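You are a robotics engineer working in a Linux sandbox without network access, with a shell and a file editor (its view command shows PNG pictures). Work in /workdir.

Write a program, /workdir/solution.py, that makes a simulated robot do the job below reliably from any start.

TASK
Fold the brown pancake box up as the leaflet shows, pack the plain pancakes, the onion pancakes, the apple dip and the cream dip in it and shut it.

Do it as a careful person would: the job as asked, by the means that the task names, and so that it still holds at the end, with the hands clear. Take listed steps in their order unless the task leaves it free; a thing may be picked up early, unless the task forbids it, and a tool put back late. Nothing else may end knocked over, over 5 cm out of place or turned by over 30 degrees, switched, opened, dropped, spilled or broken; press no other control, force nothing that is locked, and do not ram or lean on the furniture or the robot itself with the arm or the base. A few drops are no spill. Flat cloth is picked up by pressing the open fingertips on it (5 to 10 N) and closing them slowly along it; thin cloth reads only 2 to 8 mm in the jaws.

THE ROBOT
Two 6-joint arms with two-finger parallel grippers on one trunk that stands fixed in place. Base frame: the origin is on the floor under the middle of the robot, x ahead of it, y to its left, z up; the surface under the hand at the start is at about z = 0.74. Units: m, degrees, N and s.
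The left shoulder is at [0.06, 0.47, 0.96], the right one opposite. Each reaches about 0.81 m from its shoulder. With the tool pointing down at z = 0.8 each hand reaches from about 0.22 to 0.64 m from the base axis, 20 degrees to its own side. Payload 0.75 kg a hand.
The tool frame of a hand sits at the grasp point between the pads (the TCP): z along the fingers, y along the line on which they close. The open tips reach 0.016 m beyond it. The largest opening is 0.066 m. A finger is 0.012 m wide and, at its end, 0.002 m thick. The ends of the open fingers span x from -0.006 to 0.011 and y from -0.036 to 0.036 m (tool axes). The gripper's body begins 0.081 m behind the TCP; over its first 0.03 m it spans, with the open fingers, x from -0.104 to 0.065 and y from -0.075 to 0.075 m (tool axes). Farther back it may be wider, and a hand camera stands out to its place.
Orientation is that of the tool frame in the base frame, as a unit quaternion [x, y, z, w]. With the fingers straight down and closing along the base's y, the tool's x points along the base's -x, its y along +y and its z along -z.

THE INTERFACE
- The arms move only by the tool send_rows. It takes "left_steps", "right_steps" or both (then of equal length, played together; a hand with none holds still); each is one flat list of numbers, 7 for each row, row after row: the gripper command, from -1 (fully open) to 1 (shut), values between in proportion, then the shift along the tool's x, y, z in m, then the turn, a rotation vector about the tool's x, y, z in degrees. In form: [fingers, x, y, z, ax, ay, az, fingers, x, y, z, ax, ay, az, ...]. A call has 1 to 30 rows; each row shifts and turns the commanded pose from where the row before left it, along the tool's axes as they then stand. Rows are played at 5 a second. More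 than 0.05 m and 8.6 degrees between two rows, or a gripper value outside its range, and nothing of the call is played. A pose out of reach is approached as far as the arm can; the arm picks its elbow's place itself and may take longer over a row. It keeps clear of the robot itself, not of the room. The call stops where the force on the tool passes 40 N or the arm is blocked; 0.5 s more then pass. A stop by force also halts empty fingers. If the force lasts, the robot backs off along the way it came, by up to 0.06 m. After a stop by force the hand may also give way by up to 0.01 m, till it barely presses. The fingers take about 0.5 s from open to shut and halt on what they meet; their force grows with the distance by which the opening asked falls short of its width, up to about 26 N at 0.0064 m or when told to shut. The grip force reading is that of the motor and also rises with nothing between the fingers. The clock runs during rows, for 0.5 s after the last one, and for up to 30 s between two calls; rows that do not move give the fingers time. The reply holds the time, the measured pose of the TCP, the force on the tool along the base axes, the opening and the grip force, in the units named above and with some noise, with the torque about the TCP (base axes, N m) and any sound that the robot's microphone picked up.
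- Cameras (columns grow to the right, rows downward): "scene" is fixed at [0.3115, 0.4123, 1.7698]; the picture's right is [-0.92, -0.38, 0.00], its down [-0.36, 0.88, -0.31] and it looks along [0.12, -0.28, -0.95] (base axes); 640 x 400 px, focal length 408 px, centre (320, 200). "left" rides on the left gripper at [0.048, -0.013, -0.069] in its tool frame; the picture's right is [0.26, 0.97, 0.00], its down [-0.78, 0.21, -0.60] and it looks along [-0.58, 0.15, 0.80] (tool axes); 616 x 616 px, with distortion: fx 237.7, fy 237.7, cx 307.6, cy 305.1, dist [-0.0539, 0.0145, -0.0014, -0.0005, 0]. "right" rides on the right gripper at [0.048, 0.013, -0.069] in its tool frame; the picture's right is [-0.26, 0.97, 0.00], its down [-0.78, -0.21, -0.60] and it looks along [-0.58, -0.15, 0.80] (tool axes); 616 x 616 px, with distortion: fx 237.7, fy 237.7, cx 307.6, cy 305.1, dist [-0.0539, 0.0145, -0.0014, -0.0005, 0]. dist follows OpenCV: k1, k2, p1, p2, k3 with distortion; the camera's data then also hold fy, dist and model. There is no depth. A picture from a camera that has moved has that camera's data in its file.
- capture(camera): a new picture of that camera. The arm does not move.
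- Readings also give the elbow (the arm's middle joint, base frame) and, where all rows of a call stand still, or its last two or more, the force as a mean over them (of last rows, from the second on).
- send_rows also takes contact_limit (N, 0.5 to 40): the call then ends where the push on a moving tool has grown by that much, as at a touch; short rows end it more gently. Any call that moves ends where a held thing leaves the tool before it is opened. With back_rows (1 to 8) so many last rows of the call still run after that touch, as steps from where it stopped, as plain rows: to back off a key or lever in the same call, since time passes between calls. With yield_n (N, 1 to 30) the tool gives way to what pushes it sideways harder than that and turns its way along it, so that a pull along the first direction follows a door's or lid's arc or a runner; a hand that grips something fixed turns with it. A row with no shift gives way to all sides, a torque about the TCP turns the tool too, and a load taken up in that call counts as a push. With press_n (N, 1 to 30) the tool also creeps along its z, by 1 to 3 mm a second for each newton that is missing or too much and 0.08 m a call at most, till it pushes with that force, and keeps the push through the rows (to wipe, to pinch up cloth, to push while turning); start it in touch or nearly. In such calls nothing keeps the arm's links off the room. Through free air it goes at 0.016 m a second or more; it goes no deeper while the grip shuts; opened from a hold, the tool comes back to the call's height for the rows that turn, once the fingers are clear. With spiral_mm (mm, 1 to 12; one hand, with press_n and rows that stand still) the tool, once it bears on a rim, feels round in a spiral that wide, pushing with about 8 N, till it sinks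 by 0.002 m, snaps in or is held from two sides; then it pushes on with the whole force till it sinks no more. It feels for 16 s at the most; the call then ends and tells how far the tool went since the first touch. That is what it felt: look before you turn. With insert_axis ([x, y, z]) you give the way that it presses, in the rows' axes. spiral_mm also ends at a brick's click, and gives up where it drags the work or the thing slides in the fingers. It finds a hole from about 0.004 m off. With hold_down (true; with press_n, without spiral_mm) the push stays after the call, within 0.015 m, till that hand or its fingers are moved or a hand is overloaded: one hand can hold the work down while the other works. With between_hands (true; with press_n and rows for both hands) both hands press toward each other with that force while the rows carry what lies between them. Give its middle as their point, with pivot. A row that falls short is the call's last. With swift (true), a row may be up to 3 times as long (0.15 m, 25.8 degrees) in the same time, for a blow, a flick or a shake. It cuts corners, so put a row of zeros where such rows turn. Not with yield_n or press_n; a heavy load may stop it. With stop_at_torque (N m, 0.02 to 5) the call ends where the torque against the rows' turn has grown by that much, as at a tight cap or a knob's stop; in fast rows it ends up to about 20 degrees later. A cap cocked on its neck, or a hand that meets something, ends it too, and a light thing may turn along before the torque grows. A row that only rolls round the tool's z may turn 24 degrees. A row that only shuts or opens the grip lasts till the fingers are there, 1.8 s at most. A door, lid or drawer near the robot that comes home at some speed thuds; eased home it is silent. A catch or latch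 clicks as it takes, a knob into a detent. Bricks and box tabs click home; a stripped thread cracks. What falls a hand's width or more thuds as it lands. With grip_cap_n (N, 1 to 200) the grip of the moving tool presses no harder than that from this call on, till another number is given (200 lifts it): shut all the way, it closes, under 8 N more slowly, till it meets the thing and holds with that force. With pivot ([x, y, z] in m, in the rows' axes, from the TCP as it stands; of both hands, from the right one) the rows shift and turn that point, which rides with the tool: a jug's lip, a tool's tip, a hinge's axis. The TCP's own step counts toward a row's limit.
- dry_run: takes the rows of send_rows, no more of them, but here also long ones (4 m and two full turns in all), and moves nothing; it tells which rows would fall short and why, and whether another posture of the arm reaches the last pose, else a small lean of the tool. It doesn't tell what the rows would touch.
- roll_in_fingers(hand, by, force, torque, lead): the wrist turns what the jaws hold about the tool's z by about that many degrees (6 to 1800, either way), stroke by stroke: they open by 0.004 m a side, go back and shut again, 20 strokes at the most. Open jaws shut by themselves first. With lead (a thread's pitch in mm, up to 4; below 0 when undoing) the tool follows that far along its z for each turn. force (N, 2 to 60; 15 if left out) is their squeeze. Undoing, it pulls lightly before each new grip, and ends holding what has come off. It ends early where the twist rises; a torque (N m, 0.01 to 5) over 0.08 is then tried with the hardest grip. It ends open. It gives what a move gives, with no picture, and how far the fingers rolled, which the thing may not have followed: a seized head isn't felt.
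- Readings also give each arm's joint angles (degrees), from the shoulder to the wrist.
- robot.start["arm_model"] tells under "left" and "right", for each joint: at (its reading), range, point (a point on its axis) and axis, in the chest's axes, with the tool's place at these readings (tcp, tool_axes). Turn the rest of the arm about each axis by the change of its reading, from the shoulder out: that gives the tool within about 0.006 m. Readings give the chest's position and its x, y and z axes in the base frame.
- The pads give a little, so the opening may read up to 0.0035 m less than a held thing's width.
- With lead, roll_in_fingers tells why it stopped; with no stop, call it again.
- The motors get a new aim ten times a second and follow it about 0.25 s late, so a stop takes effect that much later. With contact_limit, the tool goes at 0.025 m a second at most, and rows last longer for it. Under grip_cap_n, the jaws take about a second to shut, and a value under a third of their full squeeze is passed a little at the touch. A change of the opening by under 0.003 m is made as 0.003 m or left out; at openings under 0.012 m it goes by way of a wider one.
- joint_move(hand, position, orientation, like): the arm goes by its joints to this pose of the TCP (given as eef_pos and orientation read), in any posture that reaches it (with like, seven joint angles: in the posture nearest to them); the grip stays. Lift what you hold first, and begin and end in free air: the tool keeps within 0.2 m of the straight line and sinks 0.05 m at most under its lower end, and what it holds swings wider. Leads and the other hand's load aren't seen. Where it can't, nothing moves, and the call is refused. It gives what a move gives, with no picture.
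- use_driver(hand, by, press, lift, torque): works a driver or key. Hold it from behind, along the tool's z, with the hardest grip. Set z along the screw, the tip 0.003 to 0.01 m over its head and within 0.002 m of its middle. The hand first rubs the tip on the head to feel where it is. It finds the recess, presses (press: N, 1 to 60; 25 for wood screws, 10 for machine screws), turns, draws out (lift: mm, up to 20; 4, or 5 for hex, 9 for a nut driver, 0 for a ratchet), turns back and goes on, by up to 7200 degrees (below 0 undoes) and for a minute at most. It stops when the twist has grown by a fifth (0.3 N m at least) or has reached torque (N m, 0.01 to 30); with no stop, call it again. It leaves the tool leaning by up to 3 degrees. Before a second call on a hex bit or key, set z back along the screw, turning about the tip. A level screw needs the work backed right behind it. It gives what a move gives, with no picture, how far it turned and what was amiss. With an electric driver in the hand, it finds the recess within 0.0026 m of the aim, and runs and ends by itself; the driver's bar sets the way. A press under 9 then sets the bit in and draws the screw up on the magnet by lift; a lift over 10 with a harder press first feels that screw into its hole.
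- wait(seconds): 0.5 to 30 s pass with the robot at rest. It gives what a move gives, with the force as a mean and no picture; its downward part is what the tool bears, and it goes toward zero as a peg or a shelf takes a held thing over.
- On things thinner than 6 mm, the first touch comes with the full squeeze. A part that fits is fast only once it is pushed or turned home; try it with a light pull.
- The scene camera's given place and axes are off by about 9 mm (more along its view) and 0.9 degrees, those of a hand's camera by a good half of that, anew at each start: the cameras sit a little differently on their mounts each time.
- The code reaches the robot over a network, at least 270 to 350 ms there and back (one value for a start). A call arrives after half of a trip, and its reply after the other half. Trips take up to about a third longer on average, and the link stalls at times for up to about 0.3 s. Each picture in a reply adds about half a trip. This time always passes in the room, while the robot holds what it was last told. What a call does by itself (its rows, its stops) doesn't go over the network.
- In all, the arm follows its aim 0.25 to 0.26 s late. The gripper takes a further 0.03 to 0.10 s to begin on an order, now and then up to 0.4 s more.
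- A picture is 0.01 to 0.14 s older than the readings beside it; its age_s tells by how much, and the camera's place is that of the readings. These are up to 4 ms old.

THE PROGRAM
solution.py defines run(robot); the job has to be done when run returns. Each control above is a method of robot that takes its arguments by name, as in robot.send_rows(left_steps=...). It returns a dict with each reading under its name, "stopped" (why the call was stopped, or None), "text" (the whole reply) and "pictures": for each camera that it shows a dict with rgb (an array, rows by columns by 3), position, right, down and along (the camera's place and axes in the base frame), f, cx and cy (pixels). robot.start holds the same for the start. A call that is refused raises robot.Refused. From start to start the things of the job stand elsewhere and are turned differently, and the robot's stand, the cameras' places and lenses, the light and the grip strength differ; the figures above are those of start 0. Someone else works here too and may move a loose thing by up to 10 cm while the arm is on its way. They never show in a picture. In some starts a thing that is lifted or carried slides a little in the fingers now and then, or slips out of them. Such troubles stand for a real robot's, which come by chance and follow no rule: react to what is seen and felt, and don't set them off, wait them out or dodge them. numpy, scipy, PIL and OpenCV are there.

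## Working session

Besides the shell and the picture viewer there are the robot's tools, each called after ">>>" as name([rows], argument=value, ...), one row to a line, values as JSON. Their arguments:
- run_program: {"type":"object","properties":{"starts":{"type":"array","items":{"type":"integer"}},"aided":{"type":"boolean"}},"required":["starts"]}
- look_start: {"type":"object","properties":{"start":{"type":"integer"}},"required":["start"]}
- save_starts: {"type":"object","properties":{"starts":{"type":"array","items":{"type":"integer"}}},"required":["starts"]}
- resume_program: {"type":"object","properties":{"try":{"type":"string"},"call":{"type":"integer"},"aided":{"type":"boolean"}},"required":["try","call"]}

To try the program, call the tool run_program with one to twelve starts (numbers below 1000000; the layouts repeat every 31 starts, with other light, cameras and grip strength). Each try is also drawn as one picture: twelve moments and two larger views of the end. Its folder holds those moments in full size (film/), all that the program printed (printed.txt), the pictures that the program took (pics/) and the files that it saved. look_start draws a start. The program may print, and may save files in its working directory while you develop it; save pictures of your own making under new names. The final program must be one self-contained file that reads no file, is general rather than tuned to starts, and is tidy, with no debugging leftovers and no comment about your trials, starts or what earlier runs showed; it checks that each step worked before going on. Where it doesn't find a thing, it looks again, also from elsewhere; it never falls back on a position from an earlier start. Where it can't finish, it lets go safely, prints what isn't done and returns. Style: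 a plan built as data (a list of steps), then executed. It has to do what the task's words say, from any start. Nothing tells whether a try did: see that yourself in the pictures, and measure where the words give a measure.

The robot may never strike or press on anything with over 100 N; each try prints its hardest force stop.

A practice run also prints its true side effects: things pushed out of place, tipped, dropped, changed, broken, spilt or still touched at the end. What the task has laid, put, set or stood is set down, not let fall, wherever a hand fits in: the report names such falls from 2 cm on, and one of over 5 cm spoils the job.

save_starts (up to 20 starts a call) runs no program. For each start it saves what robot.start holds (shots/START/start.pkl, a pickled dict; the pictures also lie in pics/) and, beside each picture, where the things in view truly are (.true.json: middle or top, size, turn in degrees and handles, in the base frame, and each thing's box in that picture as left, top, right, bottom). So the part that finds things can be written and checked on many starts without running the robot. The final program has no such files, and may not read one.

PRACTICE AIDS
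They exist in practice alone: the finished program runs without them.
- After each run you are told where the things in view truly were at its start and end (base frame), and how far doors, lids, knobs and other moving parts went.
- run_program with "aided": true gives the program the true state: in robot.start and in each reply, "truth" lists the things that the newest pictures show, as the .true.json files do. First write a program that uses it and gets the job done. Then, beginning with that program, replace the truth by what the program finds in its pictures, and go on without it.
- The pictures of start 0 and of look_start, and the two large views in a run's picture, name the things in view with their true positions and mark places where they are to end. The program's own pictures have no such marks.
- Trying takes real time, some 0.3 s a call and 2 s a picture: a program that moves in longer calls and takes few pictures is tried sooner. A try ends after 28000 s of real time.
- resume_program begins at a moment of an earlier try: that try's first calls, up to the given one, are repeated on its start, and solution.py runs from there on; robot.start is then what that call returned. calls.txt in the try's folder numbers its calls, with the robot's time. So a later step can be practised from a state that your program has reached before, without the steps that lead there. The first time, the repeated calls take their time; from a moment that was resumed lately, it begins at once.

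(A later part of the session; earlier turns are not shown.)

```bash
cd /workdir && cat dev/exp.py dev/core.py dev/log.py mk.sh dev/e8.py dev/e7.py
```

```text
import pickle
np.set_printoptions(precision=3,suppress=True,linewidth=200)
def gap2g(gap): return float(np.clip(1-2*gap/FULL_GAP,-1,1))
class X:
    def __init__(s,robot,offs=None):
        s.r=robot; s.arm={h:Arm(h,robot.start) for h in HANDS}; s.last=robot.start; s.T={}; s.upd(robot.start)
        for h in HANDS:
            if offs: s.arm[h].offsets=np.array(offs[h])
            s.arm[h].grip=gap2g(s.arm[h].opening) if s.arm[h].opening<0.064 else -1.0
    def upd(s,r):
        s.seen=[]
        for t in r.get('truth',[]): n=t['name'].replace('brown pancake box','').strip() or 'box'; s.T[n]=t; s.seen.append(n)
    def box(s):
        b=s.T['box']; return np.array([*b['centre'][:2],TABLE]),turn(UP,b['yaw'])
    def take(s,r):
        s.last=r; s.upd(r)
        for a in s.arm.values(): a.read(r)
        if r['stopped']: print('STOP',r['stopped'][:200])
        for l in r.get('text','').splitlines():
            if 'reach' in l or 'sound' in l or 'click' in l or 'heard' in l: print('NOTE',l[:200])
    def sync(s,h,p,R):
        a=s.arm[h]; q,m=a.chain.solve(p,R,a.q+a.offsets); pose=a.chain.pose(q-a.offsets)
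        s.take(s.r.joint_move(hand=h,position=list(pose[0]),orientation=list(Rotation.from_matrix(pose[1]).as_quat()))); a.resync(pose)
    def play(s,paths,**kw):
        n=max(len(v) for v in paths.values())
        for i in range(0,n,30):
            args={}
            for h,v in paths.items():
                v=v+[v[-1]]*(n-len(v)); args[h+'_steps']=[float(x) for w in v[i:i+30] for x in s.arm[h].row(*w)]
            s.take(s.r.send_rows(**args,**kw))
            if s.last['stopped']:
                for h in paths: s.arm[h].resync(s.arm[h].read_pose)
                return False
        return True
    def go(s,h,p,R=None,g=None,at=(0,0,0),step=0.02,hold=0,say=None,push=None,**kw):
        a=s.arm[h]; p0,R0=a.goal; R=R0 if R is None else R; g=a.grip if g is None else g; at=np.array(at,float)
        path=[(pp-RR@at,RR,g,push) for pp,RR in between((p0+R0@at,R0),(np.array(p,float),R),step)]
        s.play({h:path+path[-1:]*hold},**kw)
        if say is not None: s.rep(h,at,say)
    def low(s,R,gap):
        c=np.array([[x,y,0.016] for x in (-0.0025,0.0075) for y in (-gap/2,gap/2)]); z=c@R[2]; w=z<z.min()+0.0005
        return c[w].mean(0)
    def press(s,h,x,y,R,gap,N=8,z=3):
        at=s.low(R,gap); s.go(h,s.W(x,y,z+25),R,g=gap2g(gap),at=at)
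        s.go(h,s.W(x,y,z+4),at=at,step=0.005,say=''); s.go(h,s.W(x,y,z),at=at,step=0.002)
        a=s.arm[h]; s.play({h:[(*a.goal,a.grip,-UP*N*k/3) for k in (1,2,3,3)]}); s.rep(h,at,'pressed')
    def pinch(s,h,edge,inw,r,angle,gap=0.060,side=1,N=10,cap=5,over=3,step=10):
        x=s; a=s.arm[h]; g=gap2g(gap); ax=np.cross(inw,UP)
        def Rt(t): return turn(ax,-t)@frame(-UP,inw*side)
        L=TIP+[0,-gap/2*side,0]
        x.go(h,edge-inw*0.008+UP*0.04,Rt(-8),at=L,g=g); x.pic(h)
        x.go(h,edge-inw*0.008+UP*0.003,at=L,step=0.006)
        x.go(h,edge-inw*0.006,at=L,step=0.002,say='down')
        x.go(h,edge+inw*over*1e-3,at=L,step=0.002,say='in')
        x.go(h,edge+inw*over*1e-3,Rt(-3),at=L,step=0.002)
        x.play({h:[(*a.goal,g,-UP*N*k/3) for k in (1,2,3,3)]}); x.rep(h,L,'pressed')
        x.play({h:[(*a.goal,1,-UP*N)]*5},grip_cap_n=cap); x.rep(h,L,'closed')
        p0,R0=a.goal; c=edge+inw*(r+over*1e-3)+UP*0.0015
        for t0 in range(0,angle,step):
            x.play({h:[(c+turn(ax,-t)@(p0-c),turn(ax,-t)@R0,1,-UP*N) for t in np.linspace(t0,t0+step,int(step/2.5)+1)[1:]]}); x.rep(h,L,f'arc {t0+step}')
        x.pic(h)
        x.play({h:[(*a.goal,-1,-UP*5)]*3},grip_cap_n=200); x.rep(h,L,'open')
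        x.go(h,a.goal[0]+UP*0.01-a.goal[1][:,2]*0.03,step=0.005,say='off')
    def rep(s,h,at,say=''):
        a=s.arm[h]; p,R=a.pose; pg,Rg=a.goal; c,B=s.B
        print(f"{s.last['clock']:.0f} {say} {h[0]} at {(B.T@(p+R@at-c)*1e3).round(1)} err {(B.T@(p+R@at-pg-Rg@at)*1e3).round(1)} F {(B.T@a.force).round(0)} op {a.opening*1e3:.1f} |",s.state())
    def state(s):
        c,B=s.B; b=s.T['box']
        return f"box {(B.T@(np.array(b['centre'])-c)*1e3).round(0)} y{b['yaw']:.0f} t{b['tilt']} "+' '.join(f"{''.join(w[0] for w in n.split())}={s.T[n]['now']:.0f}" for n in s.seen if abs(s.T[n].get('now',0))>0.5)
    def pic(s,*cams):
        for c in cams: s.upd(s.r.capture(camera=c))
    def W(s,x,y,z): return s.B[0]+s.B[1]@np.array([x,y,z])*1e-3
    def D(s,az,el):
        a,e=np.radians([az,el]); return s.B[1]@np.array([np.cos(a)*np.cos(e),np.sin(a)*np.cos(e),-np.sin(e)])
OFF13={'left':[0.43,0.19,-0.03,-2.93,2.31,4.06],'right':[-0.5,-0.22,-0.04,0.82,0.94,2.19]}
def run(robot):
    robot=Logged(robot)
    try: main(robot)
    finally: robot.save()
import numpy as np
import cv2
from scipy.ndimage import map_coordinates
from scipy.optimize import least_squares
from scipy.spatial.transform import Rotation

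TABLE = 0.740
UP = np.array([0.0, 0.0, 1.0])
HANDS = ("left", "right")
MOVING_JOINTS = [0, 1, 3, 4, 5, 6]
JOINT_GIVE = np.array([0.7, 0.21, 0.15, 1.0, 0.35, 0.8])
FULL_GAP = 0.066
TIP = np.array([0.0025, 0.0, 0.016])


class Trouble(Exception):
    """A step could not be done."""


def unit(v):
    v = np.asarray(v, float)
    return v / np.linalg.norm(v)


def turn(axis, degrees):
    x, y, z = unit(axis)
    k = np.array([[0, -z, y], [z, 0, -x], [-y, x, 0]])
    a = np.radians(degrees)
    return np.eye(3) + np.sin(a) * k + (1 - np.cos(a)) * k @ k


def rotvec(R):
    return Rotation.from_matrix(R).as_rotvec(degrees=True)


def from_rotvec(v):
    return Rotation.from_rotvec(v, degrees=True).as_matrix()


def orthonormal(M):
    u, _, v = np.linalg.svd(M)
    return u @ v


def frame(z, y):
    """Tool axes with the fingers along z, closing as nearly as possible along y."""
    z = unit(z)
    y = unit(np.asarray(y, float) - z * np.dot(y, z))
    return np.column_stack([np.cross(y, z), y, z])


class Chain:
    """Kinematics of one arm."""

    def __init__(self, model, chest):
        self.at = np.array(model["at"])[MOVING_JOINTS]
        self.points = np.array(model["point"])[MOVING_JOINTS] + chest
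        self.axes = np.array([unit(a) for a in np.array(model["axis"])[MOVING_JOINTS]])
        self.limits = np.array(model["range"])[MOVING_JOINTS]
        self.tcp = np.array(model["tcp"]) + chest
        self.tool = orthonormal(np.array(model["tool_axes"]).T)

    def links(self, q):
        """The TCP's place and axes, and each joint's place and axis."""
        R, t = np.eye(3), np.zeros(3)
        points, axes = np.zeros((6, 3)), np.zeros((6, 3))
        for i in range(6):
            points[i], axes[i] = R @ self.points[i] + t, R @ self.axes[i]
            R = R @ turn(self.axes[i], q[i] - self.at[i])
            t = points[i] - R @ self.points[i]
        return R @ self.tcp + t, R @ self.tool, points, axes

    def pose(self, q):
        return self.links(q)[:2]

    def solve(self, p, R, q):
        """Joint angles for a pose, starting from q, and by how much they miss it."""
        q = np.array(q, float)
        for _ in range(60):
            here, axes_now, points, axes = self.links(q)
            miss = np.r_[p - here, 0.2 * np.radians(rotvec(R @ axes_now.T))]
            if np.linalg.norm(miss) < 1e-5:
                break
            J = np.hstack([np.cross(axes, here - points), 0.2 * axes]).T
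            step = np.degrees(np.linalg.solve(J.T @ J + 1e-6 * np.eye(6), J.T @ miss))
            q = np.clip(q + step * min(1, 20 / np.abs(step).max()), *self.limits.T)
        return q, np.linalg.norm(miss)

    def give(self, q, force):
        """By how much the joints' aims have to lead for the fingertips to push with this force."""
        p, R, points, axes = self.links(q)
        return (np.cross(p + R @ TIP - points, force) * axes).sum(1) * JOINT_GIVE

    def play(self, q):
        """Where each joint's aim has to lie for it to stand at q: middle and half width of its friction band."""
        p, R, points, axes = self.links(q)
        load = np.zeros(6)
        masses = [(6, p + R @ [-0.01, 0, -0.11], 0.9), (4, points[3], 0.7), (2, (points[1] + 2 * points[2]) / 3, 0.8)]
        for n, place, kg in masses:
            load[:n] += (np.cross(place - points[:n], -9.81 * kg * UP) * axes[:n]).sum(1)
        sag = np.array([0, -0.166, 0.109, 0, 0.024, 0]) + np.array([0, -0.119, -0.152, -0.436, -0.182, 0]) * load
        band = np.array([0.147, 0.141, 0.28, 0.14, 0.19, 0.13]) + np.array([0, 0.075, 0, 0, 0, 0]) * np.abs(load)
        return sag, band


class Arm:
    """One arm: turns wanted true poses into rows, allowing for joint offsets, sag and friction."""

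    def __init__(self, name, start):
        self.name = name
        self.chain = Chain(start["arm_model"][name], np.array(start["chest position"]))
        self.offsets = np.zeros(6)
        self.trim = np.zeros(3)
        self.grip = -1.0
        self.read(start)
        self.resync(self.read_pose)

    def read(self, reply):
        n = self.name
        self.read_pose = (np.array(reply[n + "_eef_pos"]), Rotation.from_quat(reply[n + "_orientation"]).as_matrix())
        self.q = self.chain.solve(*self.read_pose, np.array(reply[n + "_joint angles"])[MOVING_JOINTS])[0]
        self.force = np.array(reply[n + "_force"])
        self.opening = reply[n + "_opening"]

    def resync(self, aim):
        self.aim, self.q_goal, self.lean, self.lead = aim, self.q.copy(), np.zeros(6), np.zeros(6)

    @property
    def pose(self):
        return self.chain.pose(self.q + self.offsets)

    @property
    def goal(self):
        return self.chain.pose(self.q_goal + self.offsets)

    def row(self, p, R, grip, push=None):
        q, miss = self.chain.solve(p, R, self.q_goal + self.offsets)
        if miss > 0.002:
            raise Trouble(f"the {self.name} arm does not reach {np.round(p, 3)}")
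        q = q - self.offsets
        lead = np.zeros(6) if push is None else self.chain.give(q, push)
        self.lean = np.clip(self.lean + (q + lead - self.q_goal - self.lead) / 0.12, -1, 1)
        self.lead = lead
        sag, band = self.chain.play(q)
        aim_p, aim_R = self.chain.pose(q + lead + sag + band * self.lean)
        aim_p = aim_p + self.trim
        old_p, old_R = self.aim
        self.aim, self.q_goal, self.grip = (aim_p, aim_R), q, grip
        return [grip, *(old_R.T @ (aim_p - old_p)), *rotvec(old_R.T @ aim_R)]


def between(a, b, step, degrees=6.0):
    """Poses (place, axes) from a, left out, to b."""
    swing = rotvec(b[1] @ a[1].T)
    n = max(1, int(np.ceil(max(np.linalg.norm(b[0] - a[0]) / step, np.linalg.norm(swing) / degrees))))
    return [(a[0] + (b[0] - a[0]) * k / n, from_rotvec(swing * k / n) @ a[1]) for k in range(1, n + 1)]
import pickle
class Logged:
    def __init__(s,robot):
        s._r=robot; s.start=robot.start; s.Refused=robot.Refused; s.log=[('start',{},s._strip(robot.start))]
    def _strip(s,r): return r
    def __getattr__(s,name):
        f=getattr(s._r,name)
        def call(**kw):
            r=f(**kw); s.log.append((name,kw,s._strip(r))); return r
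        return call
    def save(s): pickle.dump(s.log,open('log.pkl','wb'))
#!/bin/bash
cat dev/core.py dev/log.py dev/exp.py "$@" > solution.py; python3 -m py_compile solution.py
def main(robot):
    x=X(robot,OFF13); x.B=x.box(); a=x.arm['left']
    x.sync('left',x.W(-50,50,200),frame(-UP,[0,1,0]))
    x.pinch('left',x.W(-167,92,0),x.D(0,0),0.065,50,side=-1,step=50)
    x.B=x.box(); c=x.W(-102,92,1.5); inw=x.D(0,0); ax=np.cross(inw,UP)
    def P(t,r,push=None,g=1):
        T=turn(ax,-t); return (c-T@inw*r,T@frame(inw,-UP),g,push)
    x.go('left',x.W(-130,92,90),P(90,0)[1],g=gap2g(0.04))
    x.go('left',*P(35,0.11)[:2]); x.pic('left')
    x.go('left',*P(35,0.058)[:2],step=0.008,say='around')
    x.play({'left':[P(35,0.058)]*4}); x.rep('left',np.zeros(3),'gripped')
    t=35
    for top in (70,90,110,130,148):
        x.play({'left':[P(u,0.058,-UP*4) for u in np.linspace(t,top,int((top-t)/4)+2)[1:]]}); x.rep('left',np.zeros(3),f'at {top}')
        t=max(35,top*0.65)
        x.play({'left':[P(u,0.058,-UP*2) for u in np.linspace(top,t,int((top-t)/4)+2)[1:]]+[P(t,0.058,None,-1)]*4}); x.rep('left',np.zeros(3),f'free')
        if top==110: x.upd(robot.wait(seconds=20)); print(x.state()); x.pic('left')
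        if top<140: x.play({'left':[P(t,0.058)]*4})
    x.go('left',*P(t,0.11)[:2],say='off'); x.pic('left','scene')
import re
def main(robot):
    x=X(robot); x.B=x.box()
    x.sync('left',np.array([0.4,0.25,0.9]),frame(-UP,[0,1,0]))
    a=x.arm['left']; out=[]
    def probe(name,y,z,R):
        p0,R0=a.aim; rows=[]
        P=[(np.array([0.36,y,0.86]),R)]+[(np.array([0.30-0.006*k,y,z]),R) for k in range(29)]
        for p,Rr in P:
            rows+=[-1,*(R0.T@(p-p0)),*rotvec(R0.T@Rr)]; p0,R0=p,Rr
        t=robot.dry_run(left_steps=[float(v) for v in rows])['text']
        m=re.search(r'row (\d+)',t)
        print(name,y,z,'x',None if not m else round(0.30-0.006*(int(m.group(1))-2),3),t[:150] if not out else re.findall(r'row \d+: [^;]*',t)[:1]); out.append(t)
    for y in (0.0,0.16,0.3,0.45):
        for roll in (0,90,-90,180):
            probe(f'down roll {roll}',y,0.756,turn(UP,roll)@frame(-UP,[0,1,0]))
    for z in (0.78,0.81,0.84):
        for roll in (0,90): probe(f'down roll {roll}',0.16,z,turn(UP,roll)@frame(-UP,[0,1,0]))
    for t in (-30,-15,15,30,45):
        for roll in (0,90): probe(f'tilt {t} roll {roll}',0.16,0.756,turn([0,1,0],t)@turn(UP,roll)@frame(-UP,[0,1,0]))
    pickle.dump(out,open('dry.pkl','wb'))
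```

```bash
cd /workdir && cat dev/geom.py dev/design.py dev/flat.py dev/an5.py dev/mock.py dev/cam.py dev/mont.py dev/rect.py
```

```text
# offline clearance checks (exec after the sources)
def hand_cloud(name,gap):
    P=[];tag=[]
    for s in (-1,1):
        for z in np.r_[np.arange(16,-50,-4.),-50,-65,-80]:
            k=min(1,(16-z)/66); x0,x1=-2.5-26.5*k,7.5+21.5*k; yi=gap/2+4*k; yo=gap/2+1.5+25.5*k
            for x in np.linspace(x0,x1,3+int(k*4)):
                for y in (yi,yo): P.append((x,s*y,z)); tag.append('tip' if z>-25 else 'finger')
    def block(x,y,z,t):
        for a in sweep(*x,13):
            for b in sweep(*y,13):
                for c in sweep(*z,14): P.append((a,b,c)); tag.append(t)
    block((-25,25),(-75,75),(-108,-81),'rail'); cy=-13 if name=='left' else 13
    block((40,65),(cy-15,cy+15),(-95,-68),'cam'); block((-104,-60),(-25,25),(-150,-100),'d405'); block((-30,30),(-30,30),(-215,-120),'body')
    return np.array(P)*MM,np.array(tag)
_cl={}
def arm_cloud(chain,name,q,gap):
    k=(name,round(gap/2)*2)
    if k not in _cl: _cl[k]=hand_cloud(name,k[1])
    P,tag=_cl[k]; p,R,pts,ax=chain.links(q); W=P@R.T+p
    u=ax[4]; v=np.cross(ax[3],u)
    F=np.array([pts[4]+(pts[2]-pts[4])*t+0.03*(a*u+b*v) for t in np.linspace(0,1,14) for a,b in ((1,0),(-1,0),(0,1),(0,-1))])
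    return np.vstack([W,F]),np.r_[tag,['forearm']*len(F)]
def panel_dist(box,name,W):
    R,t=box.placing(name); L=(W-t)@R/MM; poly=np.array(PANELS[name][3],float); a=poly; b=np.roll(poly,-1,0); e=b-a
    ok=(e**2).sum(1)>1e-9; a,b,e=a[ok],b[ok],e[ok]
    d=L[:,None,:2]-a; tt=np.clip((d*e).sum(2)/(e**2).sum(1),0,1); dist=np.linalg.norm(d-tt[...,None]*e,axis=2).min(1)
    y=L[:,None,1]; cr=((a[:,1]>y)!=(b[:,1]>y))&(L[:,None,0]<a[:,0]+(y-a[:,1])*e[:,0]/np.where(e[:,1]==0,1e-9,e[:,1]))
    dist[cr.sum(1)%2==1]=0
    return np.hypot(dist,np.maximum(np.abs(L[:,2]-1.5)-1.5,0))
def clear(chain,name,q,gap,box,skip=()):
    W,tag=arm_cloud(chain,name,q,gap); out={}
    for n in PANELS:
        d=panel_dist(box,n,W); d[(tag=='tip')&(n in skip)]=999; i=d.argmin(); out[n]=(d[i],tag[i])
    z=np.where(tag=='tip',9,W[:,2]); i=z.argmin(); out['table']=((z[i]-TABLE)/MM,tag[i])
    g=np.maximum(W[:,0]-0.177,W[:,2]-0.85); i=g.argmin(); out['guard']=(g[i]/MM,tag[i])
    e=np.where(W[:,1]<0.48,0.62+(W[:,2]-TABLE)*0.35-W[:,0],9); i=e.argmin(); out['easel']=(e[i]/MM,tag[i])
    return out
def show(chain,name,poses,boxes,bend=1,skip=(),lim=12,labels=None,quiet=False):
    q=None; worst=999; lines=[]; Q=[]
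    for i,(p,b) in enumerate(zip(poses,boxes)):
        q,m=chain.posture(p.tcp,p.axes,bend) if q is None else chain.solve(p.tcp,p.axes,q); Q.append(q)
        c=clear(chain,name,q,p.gap,b,skip) if not quiet else {}
        lines.append(f"{labels[i] if labels is not None else i:>5.0f} q {q.round(0).astype(int)} {'MISS %.3f'%m if m>.002 else ''} "+' '.join(f'{k}:{v[0]:.0f}({v[1]})' for k,v in c.items() if v[0]<lim))
        if m>.002: worst=-99
    Q=np.array(Q); margin=min(worst,(Q-chain.limits[:,0]).min(),(chain.limits[:,1]-Q).min(),np.abs(Q[:,4]).min(),Q[:,2].min()-20)
    if not quiet: print('\n'.join(lines))
    return margin
import glob,pickle,warnings
warnings.filterwarnings('ignore')
for f in sorted(glob.glob('/workdir/src/[a-c]_*.py')): exec(open(f).read())
exec(open('/workdir/dev/geom.py').read())
np.set_printoptions(precision=3,suppress=True,linewidth=200)
st=pickle.load(open('/workdir/shots/13/start.pkl','rb'))
CH={h:Chain(st['arm_model'][h],np.array(st['chest position'])) for h in HANDS}
import numpy as np, cv2
from scipy.optimize import least_squares
from scipy.ndimage import map_coordinates
from scipy.spatial.transform import Rotation as Rot
HALF=np.array([(0,-121),(7,-124),(10,-131),(100,-131),(143,-126.5),(165,-115),(165,-69),(166.3,-66),(235.5,-63.5),(235.5,63.5),(166.3,66),(165,69),(165,115),(143,126.5),(100,131),(92.5,132),(115,142),(135,165),(147,191),(147,242),(92.5,261),(88,266),(88,305),(83,318),(70,323.5),(0,323.5)],float)*1e-3
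def outline(half=None):
    half=HALF if half is None else half
    return np.vstack([half,(half*[-1,1])[-2:0:-1]])
def samples(poly,step=0.004):
    P=[];N=[];I=[]
    for i,(a,b) in enumerate(zip(poly,np.roll(poly,-1,0))):
        L=np.linalg.norm(b-a); n=int(L/step)
        if n<2: continue
        for t in (np.arange(n)[:]+0.5)/n:
            P.append(a+(b-a)*t); N.append([(b-a)[1]/L,-(b-a)[0]/L]); I.append((i,t))
    return np.array(P),np.array(N),np.array(I)
def chroma(rgb):
    f=cv2.GaussianBlur(rgb.astype(np.float32),(0,0),0.7); s=f.sum(2)
    return (f[...,0]-f[...,1])/(s+10),s/3,f
def find_edges(C,feat,P,N,reach,thr):
    ch,val,f=feat
    uv=C.project(P); t=C.project(P+np.cross([0,0,1],N)*1e-3)-uv; t/=np.linalg.norm(t,axis=1,keepdims=True)+1e-12
    n=np.c_[t[:,1],-t[:,0]]; n*=np.sign(((C.project(P+N*1e-3)-uv)*n).sum(1))[:,None]
    s=np.arange(-reach-4,reach+4.01,0.5); U=uv[:,None]+n[:,None]*s[None,:,None]
    c=map_coordinates(ch,[U[...,1],U[...,0]],order=1,cval=np.nan); v=map_coordinates(val,[U[...,1],U[...,0]],order=1,cval=0)
    out=[]
    for i in range(len(P)):
        if ((P[i]-C.p)@C.R)[2]<0.02: continue
        ci=c[i]; best=None
        for j in np.where((ci[6:-7]>thr)&(ci[7:-6]<=thr))[0]+6:
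            if ci[j-6]>thr+0.025 and ci[j+6]<thr-0.02 and v[i,j+6]>50 and v[i,j-6]>45:
                mid=(ci[j-5]+ci[j+6])/2
                k=[k for k in range(j-4,j+5) if ci[k]>mid>=ci[k+1]]
                if not k: continue
                k=k[0]; d=s[k]+0.5*(ci[k]-mid)/(ci[k]-ci[k+1])
                if best is None or abs(d)<abs(best): best=d
        if best is not None: out.append((i,*(uv[i]+n[i]*best),*n[i]))
    return np.array(out).reshape(-1,5)
def fit_cam(C,Rb,cb,half=None):
    P2,N2,I=samples(outline(half)); N=np.c_[N2,0*N2[:,0]]@Rb.T
    feat=chroma(C.rgb); p0,R0=C.p.copy(),C.R.copy(); x=np.zeros(6)
    def put(x): C.p=p0+x[:3]; C.R=Rot.from_rotvec(x[3:]).as_matrix()@R0
    for reach in (30,25,15,8,4,3):
        P=np.c_[P2,0*P2[:,0]]@Rb.T+cb; P[:,2]=np.where(((C.p-P)*N).sum(1)>0,0.7405,0.743)
        E=find_edges(C,feat,P,N,reach,0.06)
        if len(E)<20: return None
        ii=E[:,0].astype(int)
        def res(x):
            put(x); return np.r_[((C.project(P[ii])-E[:,1:3])*E[:,3:]).sum(1),x[:3]/0.02,x[3:]/0.1]
        r=least_squares(res,x,loss='soft_l1' if reach>8 else 'cauchy',f_scale=max(reach/6,0.7),x_scale=[1e-3]*3+[5e-3]*3); x=r.x; put(x)
    return dict(x=x,E=E,P=P[ii],I=I[ii],res=res(x)[:-6],p0=p0,R0=R0,J=r.jac)
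import sys,pickle; sys.path.insert(0,'dev')
from kin import *; from cam import *; from flat import *
np.set_printoptions(precision=2,suppress=True,linewidth=200)
L=pickle.load(open('runs/003_start13/log.pkl','rb'))
st=L[0][2]
T={t['name']:t for t in st['truth']}
b=T['brown pancake box']; c=np.array(b['centre']); Rb=rot([0,0,1],b['yaw'])
caps=[(kw['camera'],{**L[i-1][2],**r}) for i,(n,kw,r) in enumerate(L) if n=='capture']
print([r for n,kw,r in L if n=='capture'][0].keys())
obs=[]
for k,(h,r) in enumerate(caps):
    if h=='scene' or k in (12,13,22): continue
    C=Cam(r['pictures'][h]); f=fit_cam(C,Rb,c)
    if f is None: continue
    obs.append((h,{k:v for k,v in r.items() if k!='pictures'},C,f))
Ks={h:Kin(st['arm_model'][h]) for h in ('left','right')}
def grav(K,q):
    p,R,J=K.fk(q,True); g=np.array([0,0,-9.81])
    # point masses: hand, forearm, upper arm
    def at(i,pt):
        Rr=np.eye(3); t=np.zeros(3)
        for j in range(i+1):
            Ri=rot(K.ax[j],q[j]-K.at[j]); t=Rr@(K.pt[j]-Ri@K.pt[j])+t; Rr=Rr@Ri
        return Rr@pt+t
    tau=np.zeros(6)
    for last,pt,m in [(5,p+R@[-0.01,0,-0.11],0.9),(3,at(3,K.pt[3]),0.7),(1,at(1,(K.pt[1]+K.pt[2]*2)/3),0.8)]:
        F=m*g; tau[:last+1]+=(J.T@np.r_[F,np.cross(pt-p,F)])[:last+1]
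    return tau
for h in Ks:
    K=Ks[h]; O=[o for o in obs if o[0]==h]
    print(h)
    for o in O:
        r,C,f=o[1:]; q=np.array(r[h+'_joint angles'])[IDX]
        pm=np.array(r[h+'_eef_pos']); Rm=Rot.from_quat(r[h+'_orientation']).as_matrix()
        q,_=K.ik(pm,Rm,q); f['q']=q; f['tau']=grav(K,q); f['mp']=Rm.T@(f['p0']-pm); f['mR']=Rm.T@f['R0']; f['pt'],f['Rt']=C.p.copy(),C.R.copy()
    mp=np.mean([o[3]['mp'] for o in O],0); mR=Rot.from_matrix([o[3]['mR'] for o in O]).mean().as_matrix(); print(mp,mR.T.round(3).tolist())
    def pose(x,f):
        q=f['q']+x[:6]+x[12:18]*f['tau']+x[18:24]*np.tanh(f['tau']/[1,0.1,0.1,0.03,0.03,0.01])
        p,R=K.fk(q); dR=rot([0,0,1],x[26]); p=dR@(p-c)+c+np.r_[x[24:26],0]*1e-3; R=dR@R
        return p+R@(mp+x[6:9]*1e-3),R@Rot.from_rotvec(x[9:12],degrees=True).as_matrix()@mR
    for name,pri in [('off',[2]*6+[4]*3+[.5]*3+[1e-4]*12+[.5,.5,.4]),('off+flex',[2]*6+[4]*3+[.5]*3+[1e-4,.5,.5,3,3,5]+[1e-4]*6+[.5,.5,.4]),('off+play',[2]*6+[4]*3+[.5]*3+[1e-4]*6+[1e-4]+[1]*5+[.5,.5,.4]),('all',[2]*6+[4]*3+[.5]*3+[1e-4,.5,.5,3,3,5]+[1e-4]+[1]*5+[.5,.5,.4])]:
        def res(x):
            out=[x/pri]
            for o in O:
                C,f=o[2:]; C.p,C.R=pose(x,f); E=f['E']; out.append(((C.project(f['P'])-E[:,1:3])*E[:,3:]).sum(1)*0.3)
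            return np.concatenate(out)
        s=least_squares(res,np.zeros(27),loss='soft_l1',x_scale=pri); x=s.x
        e=np.array([np.r_[(pose(x,o[3])[0]-o[3]['pt'])*1e3,Rot.from_matrix(pose(x,o[3])[1]@o[3]['Rt'].T).as_rotvec(degrees=True)] for o in O])
        print(name,round(s.cost),'off',x[:6],'mount',x[6:12],'\n   flex',x[12:18],'play',x[18:24],'box',x[24:],'\n   rms',np.sqrt((e**2).mean(0)))
    for o,ee in zip(O,e): print(o[3]['q'].round(0),o[3]['tau'],ee)
import sys,pickle,json,copy,numpy as np,runpy,os
from scipy.spatial.transform import Rotation as Rot
G=runpy.run_path('/workdir/solution.py')
class Refused(Exception): pass
class Mock:
    Refused=Refused
    def __init__(s,n,start=None):
        s.start=start or pickle.load(open(f'/workdir/shots/{n}/start.pkl','rb'))
        if start is None:
            d={}
            for c in ['scene','left','right']:
                for t in json.load(open(f'/workdir/shots/{n}/pics/000_{c}.true.json'))['things']: d[t['name']]=t
            s.start['truth']=list(d.values())
        s.st={k:v for k,v in s.start.items()}; s.ch={h:G['Chain'](s.start['arm_model'][h],np.array(s.start['chest position'])) for h in ('left','right')}
        s.cmd={h:(np.array(s.st[h+'_eef_pos']),Rot.from_quat(s.st[h+'_orientation']).as_matrix()) for h in s.ch}
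        s.q={h:np.array(s.st[h+'_joint angles'])[[0,1,3,4,5,6]] for h in s.ch}; s.calls=0
    def put(s,h,p,R,like=None):
        q,m=s.ch[h].solve(p,R,s.q[h] if like is None else like)
        if m>0.002: print('MOCK: out of reach',h,p,m,q.round(0))
        if like is None and np.abs(q-s.q[h]).max()>25: print('MOCK: joint jump',h,s.calls,s.q[h].round(0),q.round(0))
        s.q[h]=q; s.cmd[h]=(p,R); qq=q-s.ch[h].play(q)[0]; p,R=s.ch[h].pose(qq)
        s.st[h+'_eef_pos']=list(p); s.st[h+'_orientation']=list(Rot.from_matrix(R).as_quat()); s.st[h+'_joint angles']=list(np.insert(qq,2,0))
    def send_rows(s,**kw):
        s.calls+=1
        for h in s.ch:
            if h+'_steps' in kw:
                rows=np.reshape(kw[h+'_steps'],(-1,7)); assert len(rows)<=30
                for r in rows:
                    assert np.linalg.norm(r[1:4])<=0.05 and np.linalg.norm(r[4:])<=8.6,r
                    p,R=s.cmd[h]; s.put(h,p+R@r[1:4],R@Rot.from_rotvec(r[4:],degrees=True).as_matrix()); s.st[h+'_opening']=(1-r[0])*0.033
        s.st['clock']+=0.8+0.2*len(rows); return dict(s.st)
    def joint_move(s,hand,position,orientation,like=None):
        s.put(hand,np.array(position),Rot.from_quat(orientation).as_matrix(),s.q[hand] if like is None else np.array(like)[[0,1,3,4,5,6]]); return dict(s.st)
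    def capture(s,camera): return dict(stopped=None,pictures=s.start['pictures'],truth=s.start.get('truth',[]))
    def wait(s,seconds): return dict(s.st)
if __name__=='__main__':
    os.chdir('/tmp'); 
    if len(sys.argv)>2: m=Mock(0,{**pickle.load(open('/workdir/'+sys.argv[1]+'/log.pkl','rb'))[0][2],**[r for n,k,r in pickle.load(open('/workdir/'+sys.argv[1]+'/log.pkl','rb'))[:int(sys.argv[2])+1] if 'clock' in r][-1]})
    else: m=Mock(int(sys.argv[1]))
    import io,contextlib; f=io.StringIO()
    try:
        with contextlib.redirect_stdout(f): G['run'](m)
    finally:
        L=f.getvalue().splitlines(); print('\n'.join([l for l in L if 'MOCK' in l][:8]+L[-2:])); print('calls',m.calls,'clock',m.st['clock'])
import numpy as np, cv2
class Cam:
    def __init__(s,pic):
        s.rgb=pic['rgb']; s.p=np.array(pic['position'],float)
        U,_,V=np.linalg.svd(np.column_stack([pic['right'],pic['down'],pic['along']])); s.R=U@V
        s.f=np.array([pic['f'],pic.get('fy',pic['f'])]); s.c=np.array([pic['cx'],pic['cy']]); s.k=np.array(pic.get('dist',np.zeros(5)),float)
    def project(s,P):
        Q=(np.asarray(P)-s.p)@s.R; z=np.maximum(Q[...,2],1e-4); x=Q[...,0]/z; y=Q[...,1]/z
        r2=np.minimum(x*x+y*y,6); k1,k2,p1,p2,k3=s.k; d=1+r2*(k1+r2*(k2+r2*k3))
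        return np.stack([x*d+2*p1*x*y+p2*(r2+2*x*x),y*d+p1*(r2+2*y*y)+2*p2*x*y],-1)*s.f+s.c
    def rays(s,uv):
        K=np.array([[s.f[0],0,s.c[0]],[0,s.f[1],s.c[1]],[0,0,1]])
        n=cv2.undistortPointsIter(np.asarray(uv,float).reshape(-1,1,2),K,s.k,None,None,(3,30,1e-9)).reshape(-1,2)
        return np.c_[n,np.ones(len(n))]@s.R.T
    def onplane(s,uv,z):
        d=s.rays(uv); return s.p+d*((z-s.p[2])/d[:,2])[:,None]
import sys,cv2,numpy as np
# mont.py out cols scale files...
out,cols,sc=sys.argv[1],int(sys.argv[2]),float(sys.argv[3]); fs=sys.argv[4:]
ims=[]
for f in fs:
    im=cv2.imread(f); im=cv2.resize(im,None,fx=sc,fy=sc,interpolation=cv2.INTER_AREA if sc<1 else cv2.INTER_CUBIC)
    cv2.putText(im,f.split('/')[-1][:-4],(4,14),0,0.5,(0,255,255),1); ims.append(im)
h=max(i.shape[0] for i in ims); w=max(i.shape[1] for i in ims); rows=-(-len(ims)//cols)
W=np.zeros((rows*h,cols*w,3),np.uint8)
for k,i in enumerate(ims): W[k//cols*h:k//cols*h+i.shape[0],k%cols*w:k%cols*w+i.shape[1]]=i
cv2.imwrite(out,W)
import sys,pickle,numpy as np,cv2,json
sys.path.insert(0,'dev'); from cam import Cam
tiles=[]
for n in map(int,sys.argv[1:]):
    st=pickle.load(open(f'shots/{n}/start.pkl','rb')); C=Cam(st['pictures']['scene'])
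    xs=np.arange(1.0,0.05,-0.003); ys=np.arange(0.85,-0.5,-0.003); P=np.stack([*np.meshgrid(xs,ys,indexing='ij'),np.full((len(xs),len(ys)),0.74)],-1)
    uv=C.project(P).astype(np.float32); im=cv2.remap(C.rgb,uv[...,0],uv[...,1],cv2.INTER_LINEAR)[...,::-1].copy()
    im=np.clip(im*(110/np.median(im[im>10])),0,255).astype(np.uint8)
    for x in np.arange(0.1,1,0.1):
        for y in np.arange(-0.4,0.85,0.1): cv2.circle(im,(int((0.85-y)/0.003),int((1-x)/0.003)),2 if abs(y)<.01 else 1,(255,255,0) if abs(x-.5)>.01 else (0,0,255),-1)
    cv2.putText(im,str(n),(5,20),0,0.7,(0,255,255),2); tiles.append(im)
while len(tiles)%4: tiles.append(0*tiles[0])
cv2.imwrite('/tmp/m.png',np.vstack([np.hstack(tiles[i:i+4]) for i in range(0,len(tiles),4)]))
```

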